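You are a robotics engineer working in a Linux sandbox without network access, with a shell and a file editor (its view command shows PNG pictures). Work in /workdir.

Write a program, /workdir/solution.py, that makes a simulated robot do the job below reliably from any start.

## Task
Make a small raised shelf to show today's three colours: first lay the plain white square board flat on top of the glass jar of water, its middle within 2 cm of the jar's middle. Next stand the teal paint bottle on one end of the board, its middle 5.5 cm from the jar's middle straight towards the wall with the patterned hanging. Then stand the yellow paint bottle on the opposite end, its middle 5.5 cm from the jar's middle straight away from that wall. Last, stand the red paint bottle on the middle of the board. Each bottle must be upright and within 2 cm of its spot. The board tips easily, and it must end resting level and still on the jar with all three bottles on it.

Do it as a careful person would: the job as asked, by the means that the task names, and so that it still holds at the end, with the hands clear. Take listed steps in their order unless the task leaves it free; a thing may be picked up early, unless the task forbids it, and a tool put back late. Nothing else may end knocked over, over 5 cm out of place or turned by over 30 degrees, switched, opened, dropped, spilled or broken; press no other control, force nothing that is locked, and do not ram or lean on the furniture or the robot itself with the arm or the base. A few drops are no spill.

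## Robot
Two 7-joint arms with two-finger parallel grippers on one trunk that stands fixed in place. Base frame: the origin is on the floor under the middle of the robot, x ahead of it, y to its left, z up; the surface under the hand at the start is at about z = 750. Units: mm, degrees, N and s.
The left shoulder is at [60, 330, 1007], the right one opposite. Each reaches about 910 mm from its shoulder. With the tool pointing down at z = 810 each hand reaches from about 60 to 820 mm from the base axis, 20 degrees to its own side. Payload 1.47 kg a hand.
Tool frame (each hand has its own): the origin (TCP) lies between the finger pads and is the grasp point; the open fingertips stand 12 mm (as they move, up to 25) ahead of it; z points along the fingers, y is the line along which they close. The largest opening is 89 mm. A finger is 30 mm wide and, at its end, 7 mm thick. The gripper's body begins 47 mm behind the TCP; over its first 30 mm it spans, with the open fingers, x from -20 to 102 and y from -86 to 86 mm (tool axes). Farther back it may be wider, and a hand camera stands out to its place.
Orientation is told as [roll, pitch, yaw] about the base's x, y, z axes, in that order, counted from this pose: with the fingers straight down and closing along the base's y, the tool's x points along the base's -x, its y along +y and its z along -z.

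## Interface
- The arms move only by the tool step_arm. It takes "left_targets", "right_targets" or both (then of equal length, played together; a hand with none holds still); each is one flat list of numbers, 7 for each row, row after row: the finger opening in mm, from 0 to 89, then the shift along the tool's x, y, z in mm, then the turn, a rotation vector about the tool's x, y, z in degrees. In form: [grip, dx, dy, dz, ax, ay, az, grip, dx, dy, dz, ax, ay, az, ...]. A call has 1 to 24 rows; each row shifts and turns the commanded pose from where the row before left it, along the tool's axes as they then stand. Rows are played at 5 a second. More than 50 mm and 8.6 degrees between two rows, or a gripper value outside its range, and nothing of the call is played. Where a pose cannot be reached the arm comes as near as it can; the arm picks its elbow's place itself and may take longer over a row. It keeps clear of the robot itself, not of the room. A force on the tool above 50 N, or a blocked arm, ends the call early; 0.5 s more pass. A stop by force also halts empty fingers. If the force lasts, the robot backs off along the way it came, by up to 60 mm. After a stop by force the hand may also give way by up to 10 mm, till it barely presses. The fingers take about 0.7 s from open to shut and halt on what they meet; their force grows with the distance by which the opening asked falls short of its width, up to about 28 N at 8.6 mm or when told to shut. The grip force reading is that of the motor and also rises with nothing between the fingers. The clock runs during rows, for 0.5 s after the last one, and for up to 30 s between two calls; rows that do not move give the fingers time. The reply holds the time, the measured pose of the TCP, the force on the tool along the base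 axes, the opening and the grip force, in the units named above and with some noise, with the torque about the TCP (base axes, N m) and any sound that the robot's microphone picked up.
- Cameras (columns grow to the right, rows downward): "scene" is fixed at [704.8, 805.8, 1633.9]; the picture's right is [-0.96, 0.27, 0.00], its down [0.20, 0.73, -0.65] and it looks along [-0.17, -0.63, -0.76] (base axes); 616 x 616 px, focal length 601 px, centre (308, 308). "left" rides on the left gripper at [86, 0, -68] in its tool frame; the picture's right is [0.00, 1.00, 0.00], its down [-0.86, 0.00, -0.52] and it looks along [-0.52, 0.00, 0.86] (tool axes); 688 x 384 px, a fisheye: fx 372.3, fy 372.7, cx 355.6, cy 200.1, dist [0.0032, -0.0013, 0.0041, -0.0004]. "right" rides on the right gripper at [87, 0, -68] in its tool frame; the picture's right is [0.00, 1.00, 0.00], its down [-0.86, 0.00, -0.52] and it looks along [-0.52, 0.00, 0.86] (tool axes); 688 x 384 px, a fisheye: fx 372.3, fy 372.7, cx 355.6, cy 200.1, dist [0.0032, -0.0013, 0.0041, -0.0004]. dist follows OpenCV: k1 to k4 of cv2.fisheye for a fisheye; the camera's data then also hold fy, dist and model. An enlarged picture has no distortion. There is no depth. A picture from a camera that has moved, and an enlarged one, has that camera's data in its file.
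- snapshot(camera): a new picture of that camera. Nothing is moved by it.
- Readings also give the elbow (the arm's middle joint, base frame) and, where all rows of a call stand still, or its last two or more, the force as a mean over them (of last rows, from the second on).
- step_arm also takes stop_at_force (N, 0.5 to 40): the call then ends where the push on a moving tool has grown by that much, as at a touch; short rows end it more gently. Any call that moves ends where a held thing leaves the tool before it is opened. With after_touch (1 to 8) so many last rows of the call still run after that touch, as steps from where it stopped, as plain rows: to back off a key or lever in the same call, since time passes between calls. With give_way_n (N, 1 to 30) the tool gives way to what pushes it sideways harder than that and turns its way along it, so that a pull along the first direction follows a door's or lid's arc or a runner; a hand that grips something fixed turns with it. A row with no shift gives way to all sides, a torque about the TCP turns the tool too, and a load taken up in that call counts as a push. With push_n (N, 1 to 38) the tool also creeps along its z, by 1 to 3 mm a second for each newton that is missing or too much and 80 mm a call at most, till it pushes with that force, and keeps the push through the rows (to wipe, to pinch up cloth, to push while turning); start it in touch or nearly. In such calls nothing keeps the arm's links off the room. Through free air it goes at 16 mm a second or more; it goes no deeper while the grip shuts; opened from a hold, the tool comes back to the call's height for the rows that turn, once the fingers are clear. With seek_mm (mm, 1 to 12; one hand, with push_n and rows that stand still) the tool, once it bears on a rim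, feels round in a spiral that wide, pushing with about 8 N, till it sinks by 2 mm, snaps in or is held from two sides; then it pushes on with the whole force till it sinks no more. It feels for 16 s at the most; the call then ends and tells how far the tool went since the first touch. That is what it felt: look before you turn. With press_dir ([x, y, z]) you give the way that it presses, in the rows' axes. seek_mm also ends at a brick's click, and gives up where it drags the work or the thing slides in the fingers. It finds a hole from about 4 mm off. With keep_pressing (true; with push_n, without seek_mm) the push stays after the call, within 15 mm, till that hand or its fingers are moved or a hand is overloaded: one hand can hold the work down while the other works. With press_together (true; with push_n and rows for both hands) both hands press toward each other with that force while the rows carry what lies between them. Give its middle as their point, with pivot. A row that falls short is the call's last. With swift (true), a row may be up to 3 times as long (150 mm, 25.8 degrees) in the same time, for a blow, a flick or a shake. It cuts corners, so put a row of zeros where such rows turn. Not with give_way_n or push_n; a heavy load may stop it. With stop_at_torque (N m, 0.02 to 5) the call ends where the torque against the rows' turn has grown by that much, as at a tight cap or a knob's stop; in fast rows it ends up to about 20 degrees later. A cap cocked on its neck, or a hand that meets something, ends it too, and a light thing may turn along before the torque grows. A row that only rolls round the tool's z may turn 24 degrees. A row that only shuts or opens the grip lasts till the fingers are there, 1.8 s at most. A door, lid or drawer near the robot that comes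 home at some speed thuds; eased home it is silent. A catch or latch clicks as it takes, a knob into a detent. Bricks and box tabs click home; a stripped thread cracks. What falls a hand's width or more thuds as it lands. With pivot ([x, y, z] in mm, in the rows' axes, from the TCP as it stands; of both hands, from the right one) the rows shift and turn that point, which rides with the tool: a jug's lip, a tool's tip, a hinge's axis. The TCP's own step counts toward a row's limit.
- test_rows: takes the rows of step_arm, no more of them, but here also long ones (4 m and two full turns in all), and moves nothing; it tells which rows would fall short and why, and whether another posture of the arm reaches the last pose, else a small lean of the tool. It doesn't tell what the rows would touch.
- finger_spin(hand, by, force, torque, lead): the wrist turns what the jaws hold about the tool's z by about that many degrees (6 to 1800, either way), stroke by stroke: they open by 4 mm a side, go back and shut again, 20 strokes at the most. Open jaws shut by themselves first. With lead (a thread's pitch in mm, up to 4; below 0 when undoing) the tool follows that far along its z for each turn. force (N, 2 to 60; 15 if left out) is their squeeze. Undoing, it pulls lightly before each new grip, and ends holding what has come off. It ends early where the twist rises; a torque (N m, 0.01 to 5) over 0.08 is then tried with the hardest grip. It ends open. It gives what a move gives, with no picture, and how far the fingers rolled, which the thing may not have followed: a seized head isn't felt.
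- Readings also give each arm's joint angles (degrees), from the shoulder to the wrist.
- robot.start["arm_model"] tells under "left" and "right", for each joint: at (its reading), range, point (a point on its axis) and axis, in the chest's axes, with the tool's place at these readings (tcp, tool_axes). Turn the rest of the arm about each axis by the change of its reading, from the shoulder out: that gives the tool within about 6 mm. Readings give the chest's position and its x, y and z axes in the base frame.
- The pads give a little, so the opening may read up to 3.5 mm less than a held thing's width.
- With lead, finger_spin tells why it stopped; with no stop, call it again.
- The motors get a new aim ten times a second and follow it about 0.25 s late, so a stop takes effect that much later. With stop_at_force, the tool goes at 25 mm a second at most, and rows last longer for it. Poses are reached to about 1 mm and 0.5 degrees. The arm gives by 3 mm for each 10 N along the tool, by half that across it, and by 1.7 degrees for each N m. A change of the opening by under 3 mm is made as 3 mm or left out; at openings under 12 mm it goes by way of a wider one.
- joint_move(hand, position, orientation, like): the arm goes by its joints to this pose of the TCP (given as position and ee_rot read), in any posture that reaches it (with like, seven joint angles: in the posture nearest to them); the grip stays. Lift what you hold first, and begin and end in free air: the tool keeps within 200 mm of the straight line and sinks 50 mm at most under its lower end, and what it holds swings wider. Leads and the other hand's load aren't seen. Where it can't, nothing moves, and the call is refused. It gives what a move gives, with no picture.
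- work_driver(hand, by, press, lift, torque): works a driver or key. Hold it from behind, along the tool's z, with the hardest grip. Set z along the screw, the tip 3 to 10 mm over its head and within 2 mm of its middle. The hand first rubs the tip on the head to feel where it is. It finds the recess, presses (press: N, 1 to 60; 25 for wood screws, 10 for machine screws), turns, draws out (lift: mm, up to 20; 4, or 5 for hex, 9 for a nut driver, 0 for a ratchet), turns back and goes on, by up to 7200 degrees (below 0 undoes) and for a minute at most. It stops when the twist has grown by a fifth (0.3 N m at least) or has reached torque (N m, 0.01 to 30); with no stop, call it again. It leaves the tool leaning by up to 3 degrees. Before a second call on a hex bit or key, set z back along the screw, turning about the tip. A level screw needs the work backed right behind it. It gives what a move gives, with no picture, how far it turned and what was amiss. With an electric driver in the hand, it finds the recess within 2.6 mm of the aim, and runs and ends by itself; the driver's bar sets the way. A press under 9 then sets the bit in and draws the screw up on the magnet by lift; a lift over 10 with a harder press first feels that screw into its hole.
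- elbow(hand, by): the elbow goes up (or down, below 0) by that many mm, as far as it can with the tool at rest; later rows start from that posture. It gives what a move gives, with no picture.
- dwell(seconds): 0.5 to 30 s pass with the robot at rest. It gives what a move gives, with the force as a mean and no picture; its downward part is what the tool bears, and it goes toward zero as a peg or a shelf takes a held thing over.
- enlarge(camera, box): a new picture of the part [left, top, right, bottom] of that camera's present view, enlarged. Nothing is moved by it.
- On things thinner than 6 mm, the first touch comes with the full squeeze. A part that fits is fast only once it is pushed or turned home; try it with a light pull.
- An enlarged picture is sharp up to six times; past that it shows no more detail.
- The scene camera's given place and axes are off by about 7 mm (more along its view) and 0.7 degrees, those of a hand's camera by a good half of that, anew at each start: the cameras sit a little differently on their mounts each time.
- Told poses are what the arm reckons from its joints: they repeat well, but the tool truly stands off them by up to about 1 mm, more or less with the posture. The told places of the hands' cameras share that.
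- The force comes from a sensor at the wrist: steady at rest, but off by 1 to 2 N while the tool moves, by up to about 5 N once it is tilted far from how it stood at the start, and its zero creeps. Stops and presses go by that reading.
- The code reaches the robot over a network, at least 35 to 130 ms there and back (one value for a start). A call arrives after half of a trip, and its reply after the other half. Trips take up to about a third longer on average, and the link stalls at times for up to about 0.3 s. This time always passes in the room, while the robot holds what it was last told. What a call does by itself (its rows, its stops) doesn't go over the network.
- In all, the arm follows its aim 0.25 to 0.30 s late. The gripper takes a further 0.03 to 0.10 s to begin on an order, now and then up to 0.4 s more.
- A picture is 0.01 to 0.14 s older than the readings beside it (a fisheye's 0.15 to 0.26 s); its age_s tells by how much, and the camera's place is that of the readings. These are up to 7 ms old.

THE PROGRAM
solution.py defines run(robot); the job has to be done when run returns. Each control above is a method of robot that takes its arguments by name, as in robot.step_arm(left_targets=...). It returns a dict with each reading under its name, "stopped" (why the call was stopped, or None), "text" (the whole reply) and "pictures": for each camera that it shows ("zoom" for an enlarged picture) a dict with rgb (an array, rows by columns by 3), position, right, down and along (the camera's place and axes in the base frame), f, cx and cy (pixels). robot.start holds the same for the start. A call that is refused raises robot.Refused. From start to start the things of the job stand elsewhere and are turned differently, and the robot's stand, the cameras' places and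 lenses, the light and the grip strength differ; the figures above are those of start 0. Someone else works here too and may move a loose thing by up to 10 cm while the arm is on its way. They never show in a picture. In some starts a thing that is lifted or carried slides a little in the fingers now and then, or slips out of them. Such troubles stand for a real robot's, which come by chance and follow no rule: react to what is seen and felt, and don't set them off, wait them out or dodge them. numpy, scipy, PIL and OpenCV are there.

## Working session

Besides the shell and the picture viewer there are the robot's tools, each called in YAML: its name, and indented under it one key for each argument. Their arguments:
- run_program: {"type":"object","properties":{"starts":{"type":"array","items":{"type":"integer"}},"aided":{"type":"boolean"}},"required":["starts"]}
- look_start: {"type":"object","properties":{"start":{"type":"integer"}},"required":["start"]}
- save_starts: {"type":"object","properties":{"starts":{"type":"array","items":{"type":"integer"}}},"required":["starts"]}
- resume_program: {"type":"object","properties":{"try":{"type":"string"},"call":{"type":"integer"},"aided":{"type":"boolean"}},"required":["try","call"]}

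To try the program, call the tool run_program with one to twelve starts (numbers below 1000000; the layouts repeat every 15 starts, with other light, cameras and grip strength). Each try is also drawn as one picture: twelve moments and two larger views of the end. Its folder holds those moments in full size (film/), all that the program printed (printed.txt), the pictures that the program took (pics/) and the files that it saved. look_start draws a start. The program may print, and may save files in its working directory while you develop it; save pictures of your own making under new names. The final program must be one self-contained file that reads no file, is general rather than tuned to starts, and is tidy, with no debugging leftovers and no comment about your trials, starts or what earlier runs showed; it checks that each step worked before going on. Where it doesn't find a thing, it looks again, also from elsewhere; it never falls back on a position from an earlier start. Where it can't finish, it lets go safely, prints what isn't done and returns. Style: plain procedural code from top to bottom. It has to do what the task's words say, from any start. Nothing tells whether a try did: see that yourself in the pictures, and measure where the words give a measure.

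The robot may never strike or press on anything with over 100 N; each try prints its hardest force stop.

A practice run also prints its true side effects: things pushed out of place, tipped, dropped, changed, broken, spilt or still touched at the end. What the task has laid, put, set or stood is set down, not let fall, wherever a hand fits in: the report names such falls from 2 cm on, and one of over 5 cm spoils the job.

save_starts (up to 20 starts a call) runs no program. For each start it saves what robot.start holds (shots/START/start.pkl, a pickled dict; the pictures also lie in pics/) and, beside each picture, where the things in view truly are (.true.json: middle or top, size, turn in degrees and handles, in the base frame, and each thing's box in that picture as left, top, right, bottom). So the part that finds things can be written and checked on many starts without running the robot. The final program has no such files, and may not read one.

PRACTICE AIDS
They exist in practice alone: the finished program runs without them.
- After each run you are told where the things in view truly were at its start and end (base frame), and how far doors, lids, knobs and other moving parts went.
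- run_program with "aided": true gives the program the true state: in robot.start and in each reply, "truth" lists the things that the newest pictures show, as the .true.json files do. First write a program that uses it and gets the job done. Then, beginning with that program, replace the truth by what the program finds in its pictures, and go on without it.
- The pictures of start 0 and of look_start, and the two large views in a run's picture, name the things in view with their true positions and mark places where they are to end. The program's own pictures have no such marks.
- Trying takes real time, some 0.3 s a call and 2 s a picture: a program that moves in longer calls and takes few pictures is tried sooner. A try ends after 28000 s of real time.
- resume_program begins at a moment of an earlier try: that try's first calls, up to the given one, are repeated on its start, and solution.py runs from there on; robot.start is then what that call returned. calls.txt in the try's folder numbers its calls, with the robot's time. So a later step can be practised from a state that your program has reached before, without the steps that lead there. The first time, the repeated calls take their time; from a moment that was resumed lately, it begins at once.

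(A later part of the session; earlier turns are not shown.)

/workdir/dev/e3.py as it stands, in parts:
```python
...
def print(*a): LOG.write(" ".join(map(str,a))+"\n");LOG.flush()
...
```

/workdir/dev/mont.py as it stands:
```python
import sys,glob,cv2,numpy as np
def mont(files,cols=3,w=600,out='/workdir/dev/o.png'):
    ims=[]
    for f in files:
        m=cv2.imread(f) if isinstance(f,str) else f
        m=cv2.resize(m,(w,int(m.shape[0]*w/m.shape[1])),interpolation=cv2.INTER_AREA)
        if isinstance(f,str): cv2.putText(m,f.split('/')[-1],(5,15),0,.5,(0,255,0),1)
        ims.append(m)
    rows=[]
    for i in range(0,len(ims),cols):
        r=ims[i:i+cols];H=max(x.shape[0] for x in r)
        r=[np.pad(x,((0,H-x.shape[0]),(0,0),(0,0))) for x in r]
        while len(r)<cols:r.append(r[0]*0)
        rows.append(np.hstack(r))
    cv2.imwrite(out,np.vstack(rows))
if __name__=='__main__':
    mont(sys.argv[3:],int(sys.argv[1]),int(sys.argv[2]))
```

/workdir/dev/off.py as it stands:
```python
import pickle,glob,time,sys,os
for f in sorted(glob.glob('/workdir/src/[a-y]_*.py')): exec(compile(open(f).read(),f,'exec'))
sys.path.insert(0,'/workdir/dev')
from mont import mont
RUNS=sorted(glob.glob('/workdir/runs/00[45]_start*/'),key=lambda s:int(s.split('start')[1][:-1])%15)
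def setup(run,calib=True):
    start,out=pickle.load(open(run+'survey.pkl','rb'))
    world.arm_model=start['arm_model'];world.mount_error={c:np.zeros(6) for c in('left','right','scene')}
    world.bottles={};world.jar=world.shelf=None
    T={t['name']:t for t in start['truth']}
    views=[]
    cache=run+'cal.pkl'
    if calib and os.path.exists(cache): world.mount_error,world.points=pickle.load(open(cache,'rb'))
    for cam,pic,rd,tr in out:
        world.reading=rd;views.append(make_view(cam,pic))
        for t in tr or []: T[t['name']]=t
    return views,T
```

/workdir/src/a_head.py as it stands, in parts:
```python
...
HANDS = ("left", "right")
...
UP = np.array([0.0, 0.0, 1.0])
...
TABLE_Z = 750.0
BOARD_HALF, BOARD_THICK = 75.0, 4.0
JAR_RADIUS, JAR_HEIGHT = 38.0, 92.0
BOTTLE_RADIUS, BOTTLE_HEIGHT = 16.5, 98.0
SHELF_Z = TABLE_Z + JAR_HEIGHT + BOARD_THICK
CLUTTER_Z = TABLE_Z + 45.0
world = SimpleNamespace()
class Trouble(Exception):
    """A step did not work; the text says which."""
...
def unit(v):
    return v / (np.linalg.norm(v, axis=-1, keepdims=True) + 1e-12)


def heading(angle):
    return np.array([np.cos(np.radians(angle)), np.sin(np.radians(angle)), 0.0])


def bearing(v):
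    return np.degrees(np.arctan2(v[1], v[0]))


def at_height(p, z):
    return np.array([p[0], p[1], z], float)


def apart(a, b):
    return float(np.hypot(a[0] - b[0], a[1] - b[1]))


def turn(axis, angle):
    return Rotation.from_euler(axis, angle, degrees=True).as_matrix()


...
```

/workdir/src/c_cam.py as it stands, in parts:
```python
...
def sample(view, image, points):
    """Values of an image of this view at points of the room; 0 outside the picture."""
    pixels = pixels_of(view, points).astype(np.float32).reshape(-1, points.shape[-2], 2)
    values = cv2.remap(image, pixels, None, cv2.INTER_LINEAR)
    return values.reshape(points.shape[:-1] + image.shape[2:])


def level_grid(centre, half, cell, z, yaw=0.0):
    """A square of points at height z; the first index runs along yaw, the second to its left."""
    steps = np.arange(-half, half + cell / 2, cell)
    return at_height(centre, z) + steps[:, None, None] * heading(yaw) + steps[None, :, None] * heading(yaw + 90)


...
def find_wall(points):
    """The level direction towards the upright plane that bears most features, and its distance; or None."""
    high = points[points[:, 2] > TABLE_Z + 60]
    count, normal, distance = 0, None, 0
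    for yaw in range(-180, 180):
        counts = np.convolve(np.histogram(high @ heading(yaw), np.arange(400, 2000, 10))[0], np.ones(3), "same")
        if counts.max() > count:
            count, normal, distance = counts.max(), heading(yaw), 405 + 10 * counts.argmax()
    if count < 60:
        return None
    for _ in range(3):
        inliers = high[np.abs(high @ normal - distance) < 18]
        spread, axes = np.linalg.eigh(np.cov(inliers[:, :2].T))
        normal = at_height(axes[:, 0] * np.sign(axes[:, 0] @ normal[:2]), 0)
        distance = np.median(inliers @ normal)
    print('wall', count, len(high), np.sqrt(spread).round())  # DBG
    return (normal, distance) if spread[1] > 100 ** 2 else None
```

View /workdir/dev/o.png

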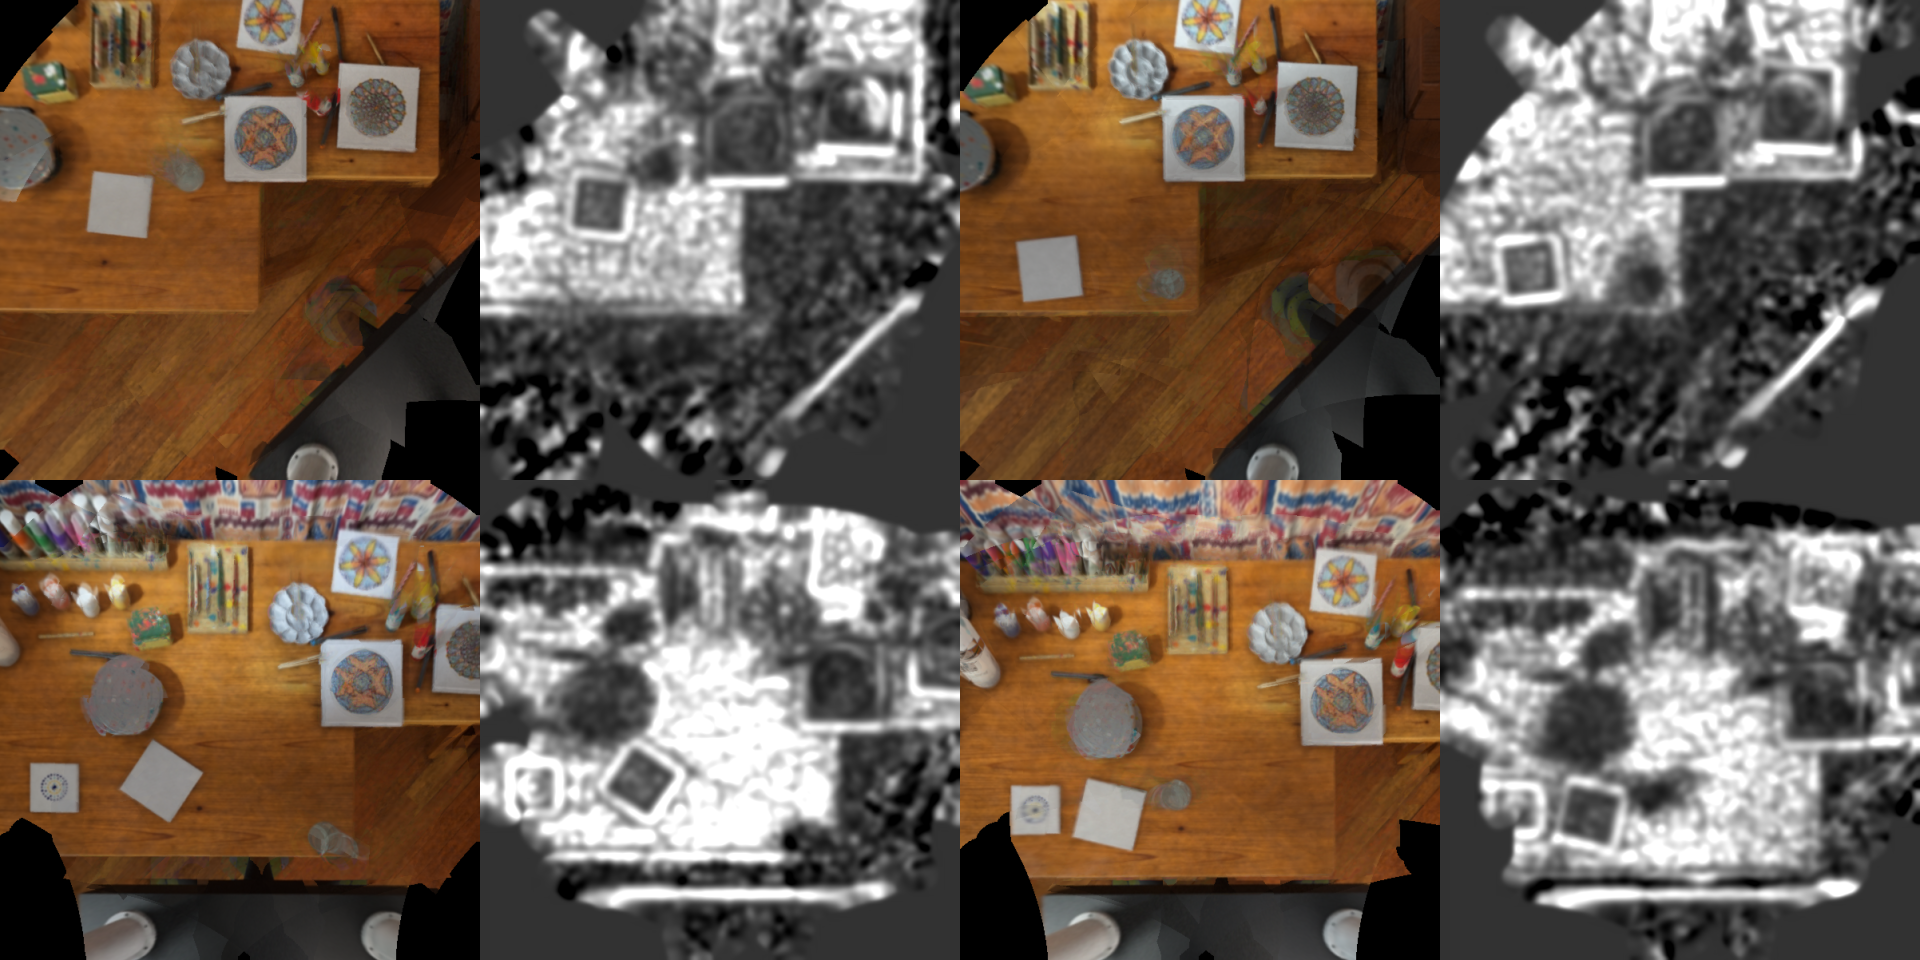

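```bash
cd /workdir; cat > src/d_map.py <<'E'
# ---------------------------------------------------------------- the table

def blur(image, sigma):
    return cv2.GaussianBlur(image, (0, 0), sigma)


def warmth(view):
    """Log of red over blue, with white at about 0: high on wood, low on the board and on glass."""
    return np.log((view.rgb[..., 0] + 6) / (view.rgb[..., 2] + 6)) - world.white[view.camera]


def median_seen(views, images, grid, steepness=0.45):
    """For each point the median of what the views show there (NaN if none does), and how many do."""
    seen = np.array([(sample(v, v.clear, grid) > 0.99) & (unit(v.eye - grid)[..., 2] > steepness) for v in views])
    values = np.sort(np.where(seen, [sample(v, image, grid) for v, image in zip(views, images)], np.nan), 0)
    count = seen.sum(0)
    return np.take_along_axis(values, np.maximum(count - 1, 0)[None] // 2, 0)[0], count


def grain_agreement(views, grid):
    """How well the views' fine textures agree on the grid: high on the table top, about 0 beside it."""
    total, squares, count = np.zeros((3,) + grid.shape[:2], np.float32)
    for view in views:
        seen = (sample(view, view.clear, grid) > 0.99) & (unit(view.eye - grid)[..., 2] > 0.5)
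        seen = cv2.erode(seen.astype(np.uint8), np.ones((9, 9), np.uint8))
        light = np.log(sample(view, blur(view.rgb.mean(2), 0.7), grid) + 8)
        grain = blur(light, 1) - blur(light, 3)
        grain *= seen / np.sqrt(blur(grain ** 2, 4) + 1e-5)
        total, squares, count = total + grain, squares + grain ** 2, count + seen
    return blur(total ** 2 - squares, 4) / blur(count * (count - 1) + 0.01, 4), count


def sharpen_edge(views, middle, inward, half_length):
    """Shift and turn a guessed table edge to where all views see a step in brightness."""
    along = np.linspace(-half_length, half_length, 80)[:, None]
    across = np.arange(-24.0, 25.0)[:, None, None]
    lights = [np.log(view.rgb.mean(2) + 8) for view in views]
    best = (0, middle, inward)
    for yaw in inward + np.arange(-4, 4.1, 0.25):
        points = middle + along * heading(yaw + 90) + across * heading(yaw)
        strength = np.zeros(len(across) - 4)
        for view, light in zip(views, lights):
            seen = (sample(view, view.clear, points) > 0.99).all(0) & (unit(view.eye - points[0])[:, 2] > 0.45)
            light = sample(view, light, points)[:, seen]
            strength += np.sqrt(np.abs(np.clip(light[4:] - light[:-4], -0.3, 0.3).sum(1)) * seen.sum())
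        if strength.max() > best[0]:
            best = (strength.max(), middle + across[strength.argmax() + 2, 0] * heading(yaw), yaw)
    return best[1:]


def map_table(views):
    """Find the table's front edge, its right end, the open bay beside that end, and the bare wood."""
    views = [view for view in views if view.camera != "scene"]
    yaw = bearing(world.wallward)
    grid = level_grid((600, 0), 700, 2, TABLE_Z, yaw)
    agreement, count = grain_agreement(views, grid)
    warm = median_seen(views, [warmth(view) for view in views], grid)[0]
    known = (count >= 3) & (grid[..., 0] > 185)
    world.wood = float(np.median(warm[known & (agreement > 0.5)]))
    wooden = warm > 0.62 * world.wood
    top = np.where(known & wooden, np.clip(agreement - 0.25, -0.2, 0.2), 0)
    corners = cv2.boxFilter(top, -1, (200, 130), anchor=(0, 0), borderType=cv2.BORDER_CONSTANT)
    corners -= np.roll(cv2.boxFilter(top, -1, (200, 20), anchor=(0, 0), borderType=cv2.BORDER_CONSTANT), 20, 0) / 2
    corners -= np.roll(cv2.boxFilter(top, -1, (40, 130), anchor=(0, 0), borderType=cv2.BORDER_CONSTANT), 40, 1) / 2
    row, column = np.unravel_index(corners.argmax(), corners.shape)
    print('corner', corners.max().round(3), round(world.wood, 2))  # DBG
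    if corners.max() < 0.12:
        raise Trouble("the table's edges were not found")
    corner = grid[row, column]
    front, yaw = sharpen_edge(views, corner + 330 * heading(yaw + 90), yaw, 300)
    end, _ = sharpen_edge(views, corner + 150 * heading(yaw), yaw + 90, 130)
    world.wallward, world.leftward = heading(yaw), heading(yaw + 90)
    world.corner = at_height((front @ world.wallward) * world.wallward + (end @ world.leftward) * world.leftward, TABLE_Z)
    bay = (blur(agreement, 3) > 0.35) | ~wooden
    blocked = (bay & known)[row + 75:, max(column - 125, 0):column - 15].mean(1) > 0.4
    world.bay_depth = 150 + 2 * int(np.argmax(np.r_[blocked, True]))

    world.cells = level_grid(world.corner, 1100, 4, TABLE_Z, yaw)
    depth, width = np.moveaxis(table_axes(world.cells), -1, 0)
    warm, count = median_seen(views, [warmth(view) for view in views], world.cells)
    world.on_table = (depth >= 0) & (width >= 0)
    world.open_space = (depth < 0) | ((width < 0) & (depth < world.bay_depth))
    world.clutter = ~world.open_space & ~(world.on_table & (warm > 0.62 * world.wood))
    world.clutter = ndimage.binary_opening(world.clutter, np.ones((2, 2)))


def table_axes(points):
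    """How far points lie behind the table's front edge and to the left of its right end."""
    return (points - world.corner) @ np.column_stack([world.wallward, world.leftward])


def cell_value(field, points):
    index = np.moveaxis(table_axes(points) + 1100, -1, 0) / 4
    return ndimage.map_coordinates(field, index, order=1, mode="nearest")


def clear_clutter(mask):
    """Strike cells from the clutter and renew the distance maps."""
    world.clutter &= ~(mask & world.on_table)
    world.to_clutter = 4 * ndimage.distance_transform_edt(~world.clutter)
    world.to_table = 4 * ndimage.distance_transform_edt(world.open_space)


def surface_gap(centres):
    """Distance from an arm's spheres to the table, the wall and the clutter (taken as taller for the links)."""
    z = centres[..., 2]
    if world.to_table is None:
        return np.minimum(z - 880, 850 - centres[..., 0])
    tops = np.r_[np.full(z.shape[1] - 10, CLUTTER_Z), np.full(4, CLUTTER_Z + 30), np.full(6, CLUTTER_Z + 130)]
    gap = world.wall_distance - 40 - centres @ world.wallward
    for field, top in ((world.to_table, TABLE_Z), (world.to_clutter, tops)):
        gap = np.minimum(gap, np.hypot(cell_value(field, centres), np.maximum(z - top, 0)))
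    return gap


E
cat > dev/t3.py <<'E'
exec(open('/workdir/dev/off.py').read())
out=[]
for run in RUNS:
    views,T=setup(run);t=time.time()
    world.white={c:0 for c in('left','right','scene')}
    world.wallward,world.wall_distance=find_wall(world.points)
    map_table(views)
    b=np.array(T['butterfly painting']['centre'])
    print('   ',run[-10:],round(bearing(world.wallward),2),table_axes(b).round(1),world.bay_depth,round(time.time()-t,1),[ np.round(np.median([sample(v,warmth(v),np.array([T['practice canvas board']['centre']]))[0] for v in views if v.camera==c and sample(v,v.clear,np.array([T['practice canvas board']['centre']]))[0]>.9]),2) for c in HANDS])
    m=(world.clutter*1+world.open_space*2)[240:480,150:480][::-1,::-1]
    out.append(cv2.cvtColor((m*100).astype(np.uint8),cv2.COLOR_GRAY2BGR))
mont(out,5,300)
E
python3 dev/t3.py 2>&1| grep -v wall
```

```text
corner 0.313 1.34
    04_start0/ -44.68 [426.7 -15.1] 342 6.1 [np.float32(0.06), np.float32(0.08)]
corner 0.218 1.21
    5_start16/ -44.68 [428.3 -16.7] 344 4.0 [np.float32(0.02), np.float32(-0.02)]
corner 0.236 1.33
    5_start17/ -45.19 [427.3 -15.2] 346 4.2 [np.float32(0.07), np.float32(0.09)]
corner 0.246 1.21
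    5_start18/ -44.94 [426.3 -14.8] 338 3.9 [np.float32(0.0), np.float32(-0.01)]
corner 0.244 1.13
    5_start19/ -45.03 [428. -16.] 344 4.2 [np.float32(-0.06), np.float32(0.03)]
corner 0.322 1.29
    5_start20/ -0.29 [429.7 -19. ] 324 4.1 [np.float32(0.04), np.float32(0.06)]
corner 0.248 1.26
    5_start21/ -45.2 [446.7 -15. ] 344 4.2 [np.float32(0.08), np.float32(0.02)]
corner 0.293 1.4
    5_start22/ -44.97 [428.9 -17. ] 344 4.8 [np.float32(0.06), np.float32(0.12)]
corner 0.313 1.19
    5_start23/ 0.14 [428.1 -16.1] 330 5.3 [np.float32(-0.04), np.float32(-0.04)]
corner 0.282 1.27
    5_start24/ -0.05 [429.6 -15.3] 336 5.0 [np.float32(0.05), np.float32(0.01)]
corner 0.267 1.32
    5_start25/ -0.23 [430.1 -14.8] 358 5.2 [np.float32(0.05), np.float32(0.06)]
corner 0.323 1.32
    5_start26/ -44.73 [427.3 -18.4] 346 5.4 [np.float32(0.05), np.float32(0.03)]
corner 0.259 1.22
    5_start27/ -45.04 [427.1 -14. ] 350 4.2 [np.float32(0.01), np.float32(-0.06)]
corner 0.253 1.29
    4_start14/ 0.09 [426.3 -17.3] 298 5.6 [np.float32(-0.01), np.float32(0.05)]
```

View /workdir/dev/o.png

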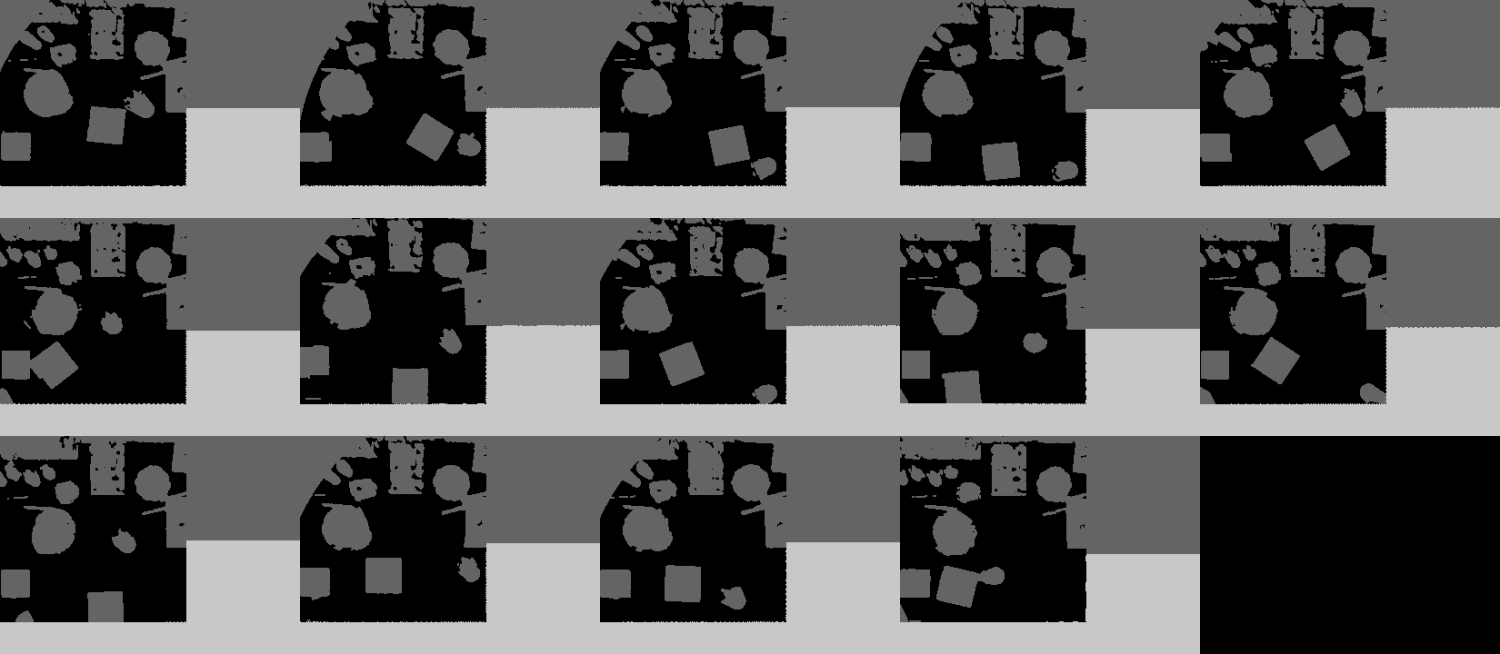

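```bash
cd /workdir; python3 - <<'E'
import re
s=open('src/d_map.py').read()
s=s.replace('''with white at about 0: high on wood, low on the board and on glass."""
    return np.log((view.rgb[..., 0] + 6) / (view.rgb[..., 2] + 6)) - world.white[view.camera]''','''high on wood, about 0 on the board and low on glass."""
    return np.log((view.rgb[..., 0] + 6) / (view.rgb[..., 2] + 6))''').replace('Log of red over blue, high','Log of red over blue: high')
s=s.replace('''    """Shift and turn a guessed table edge to where all views see a step in brightness."""
''','''    """Shift and turn a guessed table edge to where the views from over the table see a step in brightness."""
    views = [view for view in views if (view.eye - middle) @ heading(inward) > 0] or views
''')
s=s.replace('.mean(1) > 0.4\n    world.bay_depth = 150 +','.mean(1) > 0.3\n    world.bay_depth = 140 +')
open('src/d_map.py','w').write(s)
E
python3 dev/t3.py 2>&1| grep -v 'wall\|corner' | cut -c1-60
cat > dev/t4.py <<'E'
exec(open('/workdir/dev/off.py').read())
np.set_printoptions(precision=2,suppress=True,linewidth=200)
import collections
A=collections.defaultdict(list)
for run in RUNS:
    views,T=setup(run)
    for c in('teal','yellow','red'):
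        b=at_height(T[c+' paint bottle']['centre'],750)
        for v in views[1:]:
            d=unit(at_height(v.eye-b,0));el=unit(v.eye-b)[2]
            if el>0.8: continue
            hs=np.arange(-4,104,2.)
            P=b+d*np.where(hs<73,16.5,14)[:,None]+hs[:,None]*UP
            if (sample(v,v.clear,P)>.99).all(): A[c].append(sample(v,v.rgb,P))
for c in A:
    a=np.array(A[c]);m=np.median(a,0)
    print(c,len(a),' '.join(f'{int(h)}:{unit(x)[0]:.2f}' for h,x in zip(hs,m) if h<8 or 26<h<40 or 66<h<80))
    x=unit(a[:,26]);print(np.percentile(x,[10,50,90],axis=0).T.tolist().__repr__()[:0],np.percentile(x,[10,50,90],axis=0).ravel(),m[26],m[44])
E
python3 dev/t4.py
```

```text
    04_start0/ -44.68 [426.7 -16.1] 312 6.7 [np.float32(0.06
    5_start16/ -44.68 [424.3 -16.7] 306 6.0 [np.float32(0.02
    5_start17/ -45.19 [427.3 -16.2] 316 5.3 [np.float32(0.07
    5_start18/ -44.94 [426.3 -18.8] 304 5.6 [np.float32(0.0)
    5_start19/ -45.03 [428. -16.] 314 4.5 [np.float32(-0.06)
    5_start20/ -0.29 [429.7 -20. ] 312 5.4 [np.float32(0.04)
    5_start21/ -41.2 [422.8 -35.8] 318 5.6 [np.float32(0.08)
    5_start22/ -44.97 [427.9 -18. ] 314 5.4 [np.float32(0.06
    5_start23/ 0.14 [428.1 -18.1] 320 5.7 [np.float32(-0.04)
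    5_start24/ -0.05 [429.6 -18.3] 324 6.0 [np.float32(0.05)
    5_start25/ -0.23 [430.1 -14.8] 334 6.1 [np.float32(0.05)
    5_start26/ -44.98 [427.7 -18.5] 314 5.8 [np.float32(0.05
    5_start27/ -45.04 [429.1 -15. ] 326 5.6 [np.float32(0.01
    4_start14/ 0.09 [426.3 -18.3] 286 5.9 [np.float32(-0.01)
teal 70 -4:0.83 -2:0.81 0:0.78 2:0.71 4:0.61 6:0.54 28:0.59 30:0.59 32:0.58 34:0.56 36:0.48 38:0.33 68:0.21 70:0.25 72:0.29 74:0.50 76:0.56 78:0.58
 [0.13 0.64 0.7  0.16 0.66 0.73 0.21 0.68 0.75] [ 25.09 103.03 114.42] [178.76 176.49 170.61]
yellow 62 -4:0.88 -2:0.88 0:0.86 2:0.85 4:0.80 6:0.76 28:0.62 30:0.63 32:0.65 34:0.69 36:0.73 38:0.76 68:0.77 70:0.76 72:0.75 74:0.67 76:0.62 78:0.60
 [0.6  0.59 0.   0.79 0.61 0.02 0.8  0.62 0.55] [177.53 138.61   4.73] [174.55 174.05 167.33]
red 53 -4:0.82 -2:0.85 0:0.87 2:0.90 4:0.91 6:0.86 28:0.61 30:0.63 32:0.67 34:0.74 36:0.84 38:0.95 68:0.96 70:0.94 72:0.92 74:0.74 76:0.65 78:0.62
 [0.97 0.1  0.15 0.98 0.12 0.17 0.98 0.15 0.2 ] [171.26  21.23  29.97] [170.12 170.5  161.15]
```

```bash
cd /workdir; cat > dev/t2.py <<'E'
exec(open('/workdir/dev/off.py').read())
out=[]
run=RUNS[6];views,T=setup(run)
P=world.points;im=np.zeros((500,700,3),np.uint8)
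for p in P[P[:,2]>810]:
    cv2.circle(im,(int(450-p@heading(45)/3),int(600-p@heading(-45)/3)),1,(255,int(min(255,(p[2]-810)/2)),80))
out.append(im)
grid=level_grid((650,250),400,1.5,750,-45)
for v in views[:6]+views[8:10]:
    out.append(np.ascontiguousarray(sample(v,v.rgb,grid)[::-1,::-1,::-1]*1.3).clip(0,255).astype(np.uint8))
mont(out,5,360)
E
python3 dev/t2.py
```

```text
(no output)
```

View /workdir/dev/o.png

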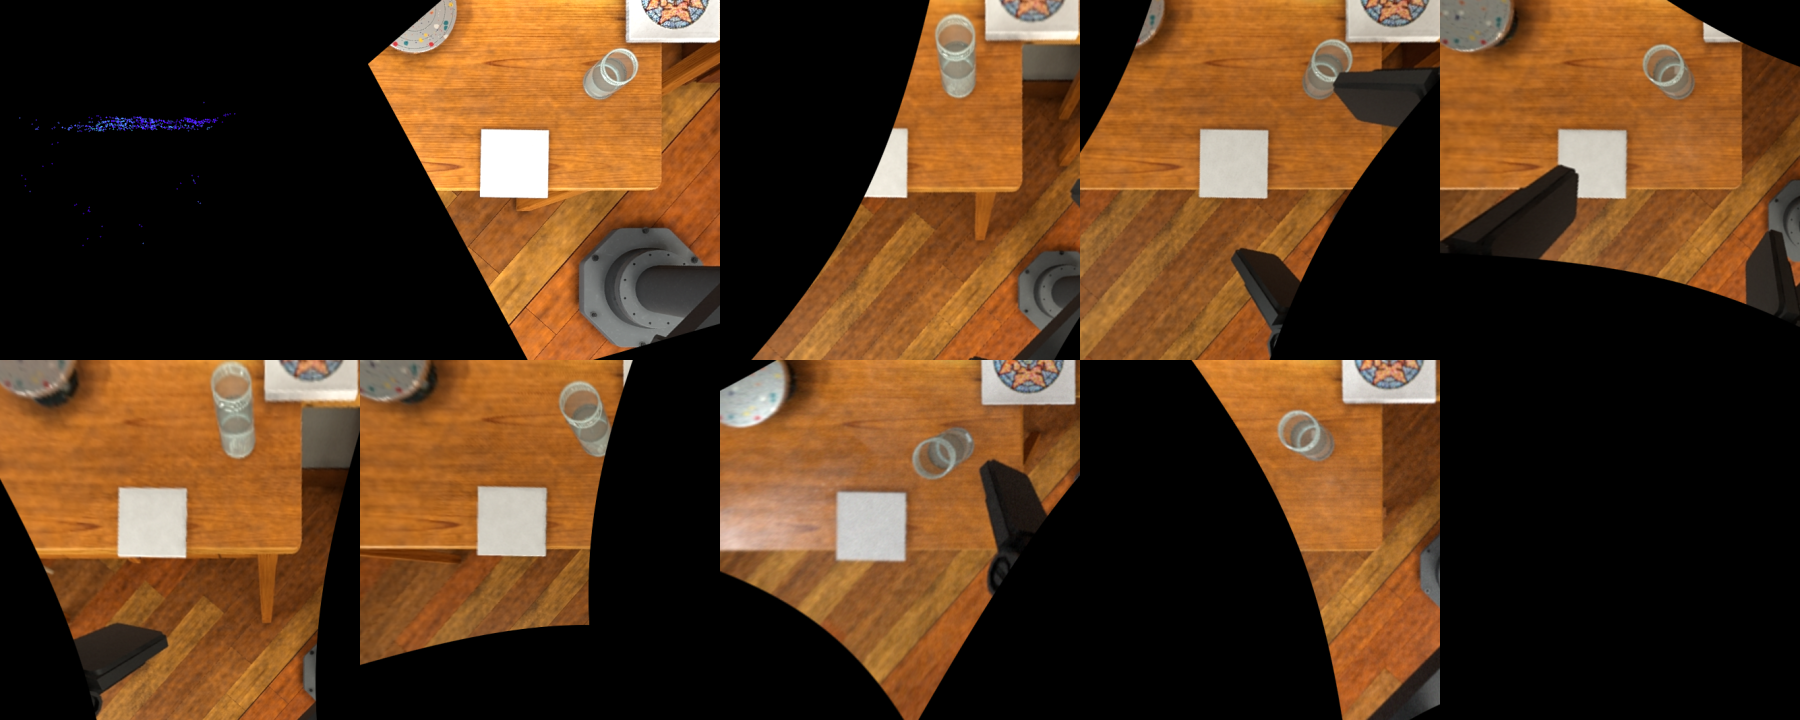

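```bash
cd /workdir; python3 - <<'E'
s=open('src/c_cam.py').read()
s=s.replace("np.arange(400, 2000, 10))[0], np.ones(3), \"same\")","np.arange(400, 2000, 10))[0], np.ones(5), \"same\")").replace("- distance) < 18]","- distance) < 45]")
open('src/c_cam.py','w').write(s)
s=open('src/d_map.py').read()
s=s.replace('''            light = sample(view, light, points)[:, seen]
            strength += np.sqrt(np.abs(np.clip(light[4:] - light[:-4], -0.3, 0.3).sum(1)) * seen.sum())
''','''            if seen.sum() > 25:
                light = sample(view, light, points)[:, seen]
                strength += np.abs(np.sign(np.round((light[4:] - light[:-4]) / 0.08)).sum(1))
                strength += np.abs(np.median(light[4:] - light[:-4], 1)) * seen.sum() * 3
''').replace("np.arange(-4, 4.1, 0.25)","np.arange(-3, 3.1, 0.25)")
s=s.replace('''                strength += np.abs(np.sign(np.round((light[4:] - light[:-4]) / 0.08)).sum(1))
                strength += np.abs(np.median(light[4:] - light[:-4], 1)) * seen.sum() * 3
''','''                strength += np.abs(np.median(light[4:] - light[:-4], 1)) * seen.sum()
''')
open('src/d_map.py','w').write(s)
E
cat > src/e_find.py <<'E'
# ---------------------------------------------------------------- finding the things

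PAINTS = {"teal": (0.16, 0.66, 0.73), "yellow": (0.79, 0.61, 0.03), "red": (0.98, 0.12, 0.17)}


def outline_contrast(view, image, points, tangents, centres, probe):
    """Image value just inside minus just outside the outlines (one a row), and where that can be seen."""
    out = unit(np.cross(tangents, points - view.eye))
    out *= probe * np.sign(((points - centres[:, None]) * out).sum(-1, keepdims=True))
    seen = sample(view, view.clear, points - out) * sample(view, view.clear, points + out) > 0.99
    return sample(view, image, points - out) - sample(view, image, points + out), seen


def cylinder_outline(view, feet, axes, radius, low, high, capped=False):
    """Points, tangents and centres of the outlines of cylinders; a capped one shows its upper end's near arc."""
    way = view.eye - feet
    level = (way * axes).sum(-1, keepdims=True)
    facing = way - level * axes
    limit = np.arccos(np.minimum(radius / (np.linalg.norm(facing, axis=-1, keepdims=True) + 1e-6), 1))
    facing = unit(facing + 1e-6)[:, None]
    sideways = np.cross(axes[:, None], facing)
    share = np.linspace(-0.9, 0.9, 12)
    near, far = limit * share, np.pi + (np.pi - limit) * share
    angles = np.hstack([np.where(level < low, far, near), np.where((level > high) & (not capped), far, near),
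                        limit + 0 * share, -limit + 0 * share])[..., None]
    heights = np.r_[np.full(12, low), np.full(12, high), np.tile((low + high + share * (high - low)) / 2, 2)]
    points = (feet[:, None] + axes[:, None] * heights[:, None]
              + radius * (np.cos(angles) * facing + np.sin(angles) * sideways))
    tangents = np.cos(angles) * sideways - np.sin(angles) * facing
    tangents[:, 24:] = axes[:, None]
    return points, tangents, feet + axes * (low + high) / 2


def mean_seen(parts, least):
    """Mean of the seen contrasts of several outlines; fewer than least seen points count against it."""
    return sum((step * seen).sum(1) for step, seen in parts) / np.maximum(sum(s.sum(1) for _, s in parts), least)


def climb(score, start, steps):
    """Search around start, in ever finer steps, for the values with the best score(values, probe)."""
    moves = np.array(list(product(*[(0, -step, step) if step else (0,) for step in steps])))
    best = np.array(start, float)
    for scale, probe in ((1, 5), (0.5, 3), (0.25, 2), (0.1, 1.5)):
        for _ in range(8):
            choice = score(best + scale * moves, probe).argmax()
            best = best + scale * moves[choice]
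            if choice == 0:
                break
    return score(best[None], 3)[0], best


def peaks(field, grid, count, size):
    """The places of the highest local maxima of a field."""
    field = np.nan_to_num(field)
    rows, columns = np.nonzero((field == ndimage.maximum_filter(field, size)) & (field > 0))
    places = []
    for k in np.argsort(-field[rows, columns]):
        if all(apart(grid[rows[k], columns[k]], place) > 20 for place in places):
            places.append(grid[rows[k], columns[k]])
        if len(places) == count:
            break
    return places


def search_grid(z, cell=4):
    return level_grid((620, 0), 700, cell, z)


def fit_board(views, guess, steps):
    """Fit a level square (x, y, z, yaw) to the views; the score is about 1 for the plain board."""
    blues = [np.log(view.rgb[..., 2] + 10) for view in views]
    side, share = np.repeat(np.arange(4) * 90, 14), np.tile(np.linspace(-68, 68, 14), 4)

    def score(values, probe):
        angles = np.radians(values[:, 3:] + side)
        normals = np.stack([np.cos(angles), np.sin(angles), 0 * angles], -1)
        tangents = np.cross(UP, normals)
        rim = values[:, None, :3] + BOARD_HALF * normals + share[:, None] * tangents
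        parts = []
        for view, blue in zip(views, blues):
            points = rim - UP * BOARD_THICK / 2 * np.sign(((view.eye - rim) * normals).sum(-1, keepdims=True))
            step, seen = outline_contrast(view, blue, points, tangents, values[:, :3], probe)
            parts.append((np.clip(step, -0.3, 1.3) / 1.3, seen & (unit(view.eye - rim)[..., 2] > 0.3)))
        return mean_seen(parts, 24)

    return climb(score, guess, steps)


def find_board(views, z=TABLE_Z + BOARD_THICK / 2):
    """The plain square board as (x, y, z, yaw), lying level at about this height; or None."""
    grid = search_grid(z)
    pale = [(np.abs(warmth(v)) < 0.35) & (v.rgb.min(2) > 0.5 * np.percentile(v.rgb.max(2), 97)) for v in views]
    pale = median_seen(views, [mask.astype(np.float32) for mask in pale], grid, 0.3)[0]
    plain = cv2.boxFilter(np.nan_to_num(pale, nan=0.6), -1, (25, 25)) - 0.75
    best = (0.6, None)
    for place in peaks(blur(plain, 3), grid, 5, 15):
        for yaw in (0, 30, 60):
            score, board = fit_board(views, [*place, yaw], (8, 8, 0, 8))
            inside = np.nan_to_num(pale, nan=1)[square_gap(grid, board) < -10]
            if score > best[0] and inside.mean() > 0.93 - 0.2 * (z > CLUTTER_Z):
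                best = (score, board)
    print('board', np.round(best[0], 2), best[1])  # DBG
    return best[1]


def square_gap(points, board):
    """Level distance from points to the board's outline; below 0 inside."""
    local = np.abs((points - board[:3]) @ turn("z", board[3])[:, :2]) - BOARD_HALF
    return np.linalg.norm(np.maximum(local, 0), axis=-1) + np.minimum(local.max(-1), 0)


def fit_jar(views, guess):
    """Fit the jar's outline: the glass is cooler in colour than wood, and darker or lighter than the rest."""
    images = [np.dstack([-warmth(view), np.log(view.rgb.mean(2) + 10)]) for view in views]

    def score(feet, probe):
        parts = []
        for view, image in zip(views, images):
            outline = cylinder_outline(view, feet, 0 * feet + UP, JAR_RADIUS, 1, JAR_HEIGHT - 1)
            step, seen = outline_contrast(view, image, *outline, probe)
            parts.append((np.clip(step[..., 0], 0, 1) + 0.5 * np.minimum(np.abs(step[..., 1]), 0.4), seen))
        return mean_seen(parts, 30)

    return climb(score, at_height(guess, TABLE_Z), (6, 6, 0))


def find_jar(views):
    """The middle of the jar's foot, or None."""
    cools = [np.clip(1.6 - 2 * warmth(view) / world.wood, 0, 1) for view in views]
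    field = 0
    for height in (15, 45, 80):
        grid = search_grid(TABLE_Z + height)
        cool = np.nan_to_num(median_seen(views, cools, grid, 0.3)[0])
        field = field + blur(cool, 5) - blur(cool, 14)
    fits = [fit_jar(views, place) for place in peaks(field, grid, 8, 9)]
    print('jar', sorted([round(float(f[0]), 2) for f in fits])[::-1][:4])  # DBG
    score, foot = max(fits, key=lambda fit: fit[0], default=(0, None))
    return foot if score > 0.4 else None


def paint_share(view, paint):
    """How much of each pixel has the colour of this paint."""
    unlike = np.linalg.norm(unit(view.rgb + 2) - PAINTS[paint], axis=-1)
    return np.clip(1.4 - unlike / (0.13 if paint == "yellow" else 0.25), 0, 1).astype(np.float32)


def bottle_axis(values):
    """Unit vectors for rows of (x, y, z, yaw, lean towards yaw, lean to its left)."""
    return Rotation.from_euler("xyz", values[:, [5, 4, 3]] * [-1, 1, 1], degrees=True).apply(UP)


def fit_bottle(views, paint, guess, steps):
    """Fit a bottle, told by its middle and its lean, by its band of colour and its white cap."""
    images = [(paint_share(view, paint), np.log(view.rgb.min(2) + 15)) for view in views]

    def score(values, probe):
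        axes = bottle_axis(values)
        feet = values[:, :3] - BOTTLE_HEIGHT / 2 * axes
        bands, caps = [], []
        for view, (colour, white) in zip(views, images):
            step, seen = outline_contrast(
                view, colour, *cylinder_outline(view, feet, axes, BOTTLE_RADIUS, 35, 71, True), probe)
            bands.append((step, seen))
            step, seen = outline_contrast(
                view, white, *cylinder_outline(view, feet, axes, 14, 74, BOTTLE_HEIGHT), probe)
            caps.append((np.clip(step, 0, 1), seen))
        return 0.7 * mean_seen(bands, 24) + 0.3 * mean_seen(caps, 24)

    return climb(score, guess, steps)


def find_bottle(views, paint):
    """The bottle's foot and axis, whether it stands or lies on the table or stands on the shelf; or None."""
    shares = [paint_share(view, paint) for view in views]
    best = (0.4, None)
    for base, lean in ((TABLE_Z, 0), (SHELF_Z, 0), (TABLE_Z, 90)):
        middle = base + (BOTTLE_RADIUS if lean else BOTTLE_HEIGHT / 2)
        grid = search_grid(middle)
        seen = [sample(view, view.clear, grid) for view in views]
        field = sum(sample(v, share, grid) * s for v, share, s in zip(views, shares, seen)) / (sum(seen) + 0.5)
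        for place in peaks(blur(field, 2) - 0.15, grid, 3, 9):
            for yaw in range(0, 360, 45) if lean else [0]:
                fit = fit_bottle(views, paint, [*place, yaw, lean, 0], (6, 6, 4, 12 * (lean > 0), 0, 0))
                best = max(best, fit, key=lambda fit: fit[0])
        if best[0] > 0.6:
            break
    print(paint, np.round(best[0], 2), best[1])  # DBG
    if best[1] is None:
        return None
    axis = bottle_axis(best[1][None])[0]
    return best[1][:3] - BOTTLE_HEIGHT / 2 * axis, axis


E
cat > dev/t5.py <<'E'
exec(open('/workdir/dev/off.py').read())
np.set_printoptions(precision=1,suppress=True,linewidth=200)
import builtins
L=[]
def print(*a): L.append(a)
for run in RUNS:
    views,T=setup(run);t=time.time();L.clear()
    world.wallward,world.wall_distance=find_wall(world.points);w0=bearing(world.wallward)
    map_table(views)
    s=f"{run[-8:]} {w0:.1f} {bearing(world.wallward):.1f} {table_axes(np.array(T['butterfly painting']['centre']))} "
    vs=views[1:]
    b=find_board(vs);tb=T['practice canvas board']
    s+=f"B {L[-1][1]} {b[:2]-tb['centre'][:2]} {(b[3]-tb['yaw']+45)%90-45:.1f} " if b is not None else 'noB '
    j=find_jar(vs)
    s+=f"J {L[-1][1]} {j[:2]-T['rinse jar']['centre'][:2]} " if j is not None else f'noJ {L[-1]}'
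    for c in PAINTS:
        f=find_bottle(vs,c)
        s+=f"{c[0]} {L[-1][1]} {f[0]-at_height(T[c+' paint bottle']['centre'],750)} " if f is not None else 'no'+c
    builtins.print(s,round(time.time()-t))
E
python3 dev/t5.py
```

```text
Still running in the background as job /tmp/bash_jobs.1000/bde37ccce48d (pid 1499).
```

```bash
cat /tmp/bash_jobs.1000/bde37ccce48d/std{out,err}
```

```text
_start0/ -44.5 -44.8 [427.8 -14.7] B 0.8 [-1.8 -0.2] 0.2 J [0.87, 0.4, 0.34, 0.34] [-1.9 -0.5] t 0.48 [-2.6  2.7  3.6] y 0.54 [-1.  -0.1  0.6] r 0.6 [-2.6 -0.5  1.8]  66
start16/ -45.9 -44.4 [427.7 -18.4] B 0.76 [-2.  2.] 1.0 J [0.86, 0.46, 0.36, 0.31] [-0.5  0. ] t 0.48 [ 1.5 -1.6 -0.4] y 0.51 [-0.8  0.2  1.4] r 0.56 [-0.3  0.1  1.6]  79
start17/ -44.7 -45.2 [427.3 -15.3] B 0.8 [2.8 1.2] -0.2 J [0.86, 0.43, 0.34, 0.3] [ 1.1 -0.9] t 0.44 [-1.6 -0.4  5.4] y 0.51 [-1.5  0.8  5.2] r 0.6 [-1.6  0.1  4.2]  84
start18/ -45.2 -45.0 [426.3 -18.8] B 0.72 [-1.8 -0.8] 0.2 J [0.83, 0.43, 0.36, 0.31] [0.  0.5] t 0.49 [ 0.9 -3.1 -1.6] y 0.51 [-2.7 -0.4  0.8] r 0.59 [ 1.1 -1.1 -1.4]  83
start19/ -44.7 -45.2 [427.4 -14.3] B 0.8 [-1.2 -0.8] 0.0 J [0.83, 0.48, 0.35, 0.28] [-1.  -1.1] t 0.46 [ 0.1 -2.2 -1.2] y 0.49 [ 1.4 -1.4  0.6] r 0.58 [-0.9  0.   0.6]  96
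start20/ 0.2 -0.0 [427.4 -21.5] B 0.83 [1.2 3.2] -0.8 J [0.98, 0.6, 0.41, 0.35] [0.6 1. ] t 0.57 [ 1.  -1.   0.4] y 0.43 [-1.8  0.   0.4] r 0.56 [-0.5  1.1  0.4]  107
start21/ -43.3 -40.3 [420.1 -41.3] B 0.78 [ 2.  -0.2] 0.0 J [0.88, 0.42, 0.34, 0.34] [-0.1 -0.5] t 0.44 [-1.   1.6  6.4] y 0.48 [ 4.6 -3.6  1.2] r 0.56 [ 2.6 -1.   3.6]  80
start22/ -44.4 -45.1 [429.7 -16.4] B 0.76 [3.2 2. ] 0.0 J [0.87, 0.41, 0.38, 0.33] [-0.5  0.5] t 0.48 [ 0.5 -0.6  0. ] y 0.59 [1.  0.5 0. ] r 0.62 [0.1 1.  0. ]  51
start23/ 0.5 0.0 [428.6 -16.9] B 0.89 [-2.2  0. ] 0.2 J [1.09, 0.7, 0.4, 0.31] [-1.6 -1.1] t 0.65 [-0.5 -2.   2. ] y 0.41 [ 0.3 -0.3  2. ] r 0.62 [-1.4 -0.5  3.4]  32
start24/ 0.3 -0.2 [430.6 -18.5] B 0.95 [-2.2  1.2] -0.2 J [0.98, 0.62, 0.4, 0.37] [-3.   0.1] t 0.66 [-1.1 -1.1  1.4] y 0.47 [ 0.9 -0.6  0.2] r 0.63 [-2.3  0.2  2.4]  28
start25/ -0.2 -0.2 [430.6 -14.7] B 0.93 [-3.  -0.2] 0.0 J [0.89, 0.56, 0.4, 0.33] [-1.5 -0.4] t 0.51 [-1.1 -0.5  2. ] y 0.41 [ 0.  -1.5  1.4] r 0.54 [-0.5 -1.1  1. ]  86
start26/ -44.8 -45.0 [427.4 -17.9] B 0.77 [3.  2.8] -0.8 J [0.96, 0.42, 0.34, 0.29] [1.  0.4] t 0.42 [-2.1  2.6  4.8] y 0.51 [ 4.  -2.6 -1. ] r 0.63 [2.1 0.  1.4]  47
start27/ -45.4 -44.9 [427.3 -14.9] B 0.64 [-2.   0.8] 0.2 J [0.92, 0.47, 0.34, 0.32] [-1.9 -0.9] t 0.41 [-1.5 -3.2  2.6] noyellowr 0.52 [-2.7  0.3  4.8]  55
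start14/ -0.3 0.2 [425.9 -18.3] B 0.81 [-2.2  0. ] 0.0 J [0.91, 0.67, 0.36, 0.3] [-2.  -0.6] t 0.55 [ 0.2 -1.8  2.2] y 0.53 [-5.5  3.   5.6] r 0.47 [-0.7  0.9  4. ]  92
```

```bash
cd /workdir; cat > dev/t2.py <<'E'
exec(open('/workdir/dev/off.py').read())
np.set_printoptions(precision=1,suppress=True,linewidth=200)
run=RUNS[6];views,T=setup(run)
world.wallward,world.wall_distance=find_wall(world.points)
se=sharpen_edge
def sharpen_edge(v,m,i,h):
    r=se(v,m,i,h);b=np.array(T['butterfly painting']['centre'])
    print((b-m)@heading(-45),(b-m)@heading(45),i,(b-r[0])@heading(-45),r[1],[x.eye.round() for x in v if (x.eye-m)@heading(i)>0]);return r
map_table(views)
grid=level_grid((600,0),700,2,750,-45)
a,c=grain_agreement(views[1:],grid)
cv2.imwrite('/workdir/dev/o.png',np.clip(a[::-1,::-1]*300+50,0,255).astype(np.uint8))
E
python3 dev/t2.py; uptime
```

```text
wall 649.0 876 [ 20. 228.]
corner 0.246 1.26
456.4928856092921 -330.8737628057225 -43.341027737414954 448.51931916983625 -40.341027737414954 [array([ 639.,  257., 1231.]), array([ 479.,   29., 1231.]), array([ 368., -304., 1239.]), array([ 636., -263., 1239.]), array([ 480.,  -33., 1240.]), array([ 297., -332., 1210.]), array([ 374., -119., 1187.]), array([ 394., -321., 1138.])]
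297.4348556086701 -13.195807284301857 49.658972262585046 297.55065753910435 46.658972262585046 [array([ 369.,  297., 1231.]), array([ 639.,  257., 1231.]), array([ 479.,   29., 1231.]), array([ 300.,  331., 1200.]), array([ 381.,  120., 1181.]), array([ 401.,  322., 1130.])]
 17:02:08 up 44 min,  0 users,  load average: 0.54, 0.90, 0.85
```

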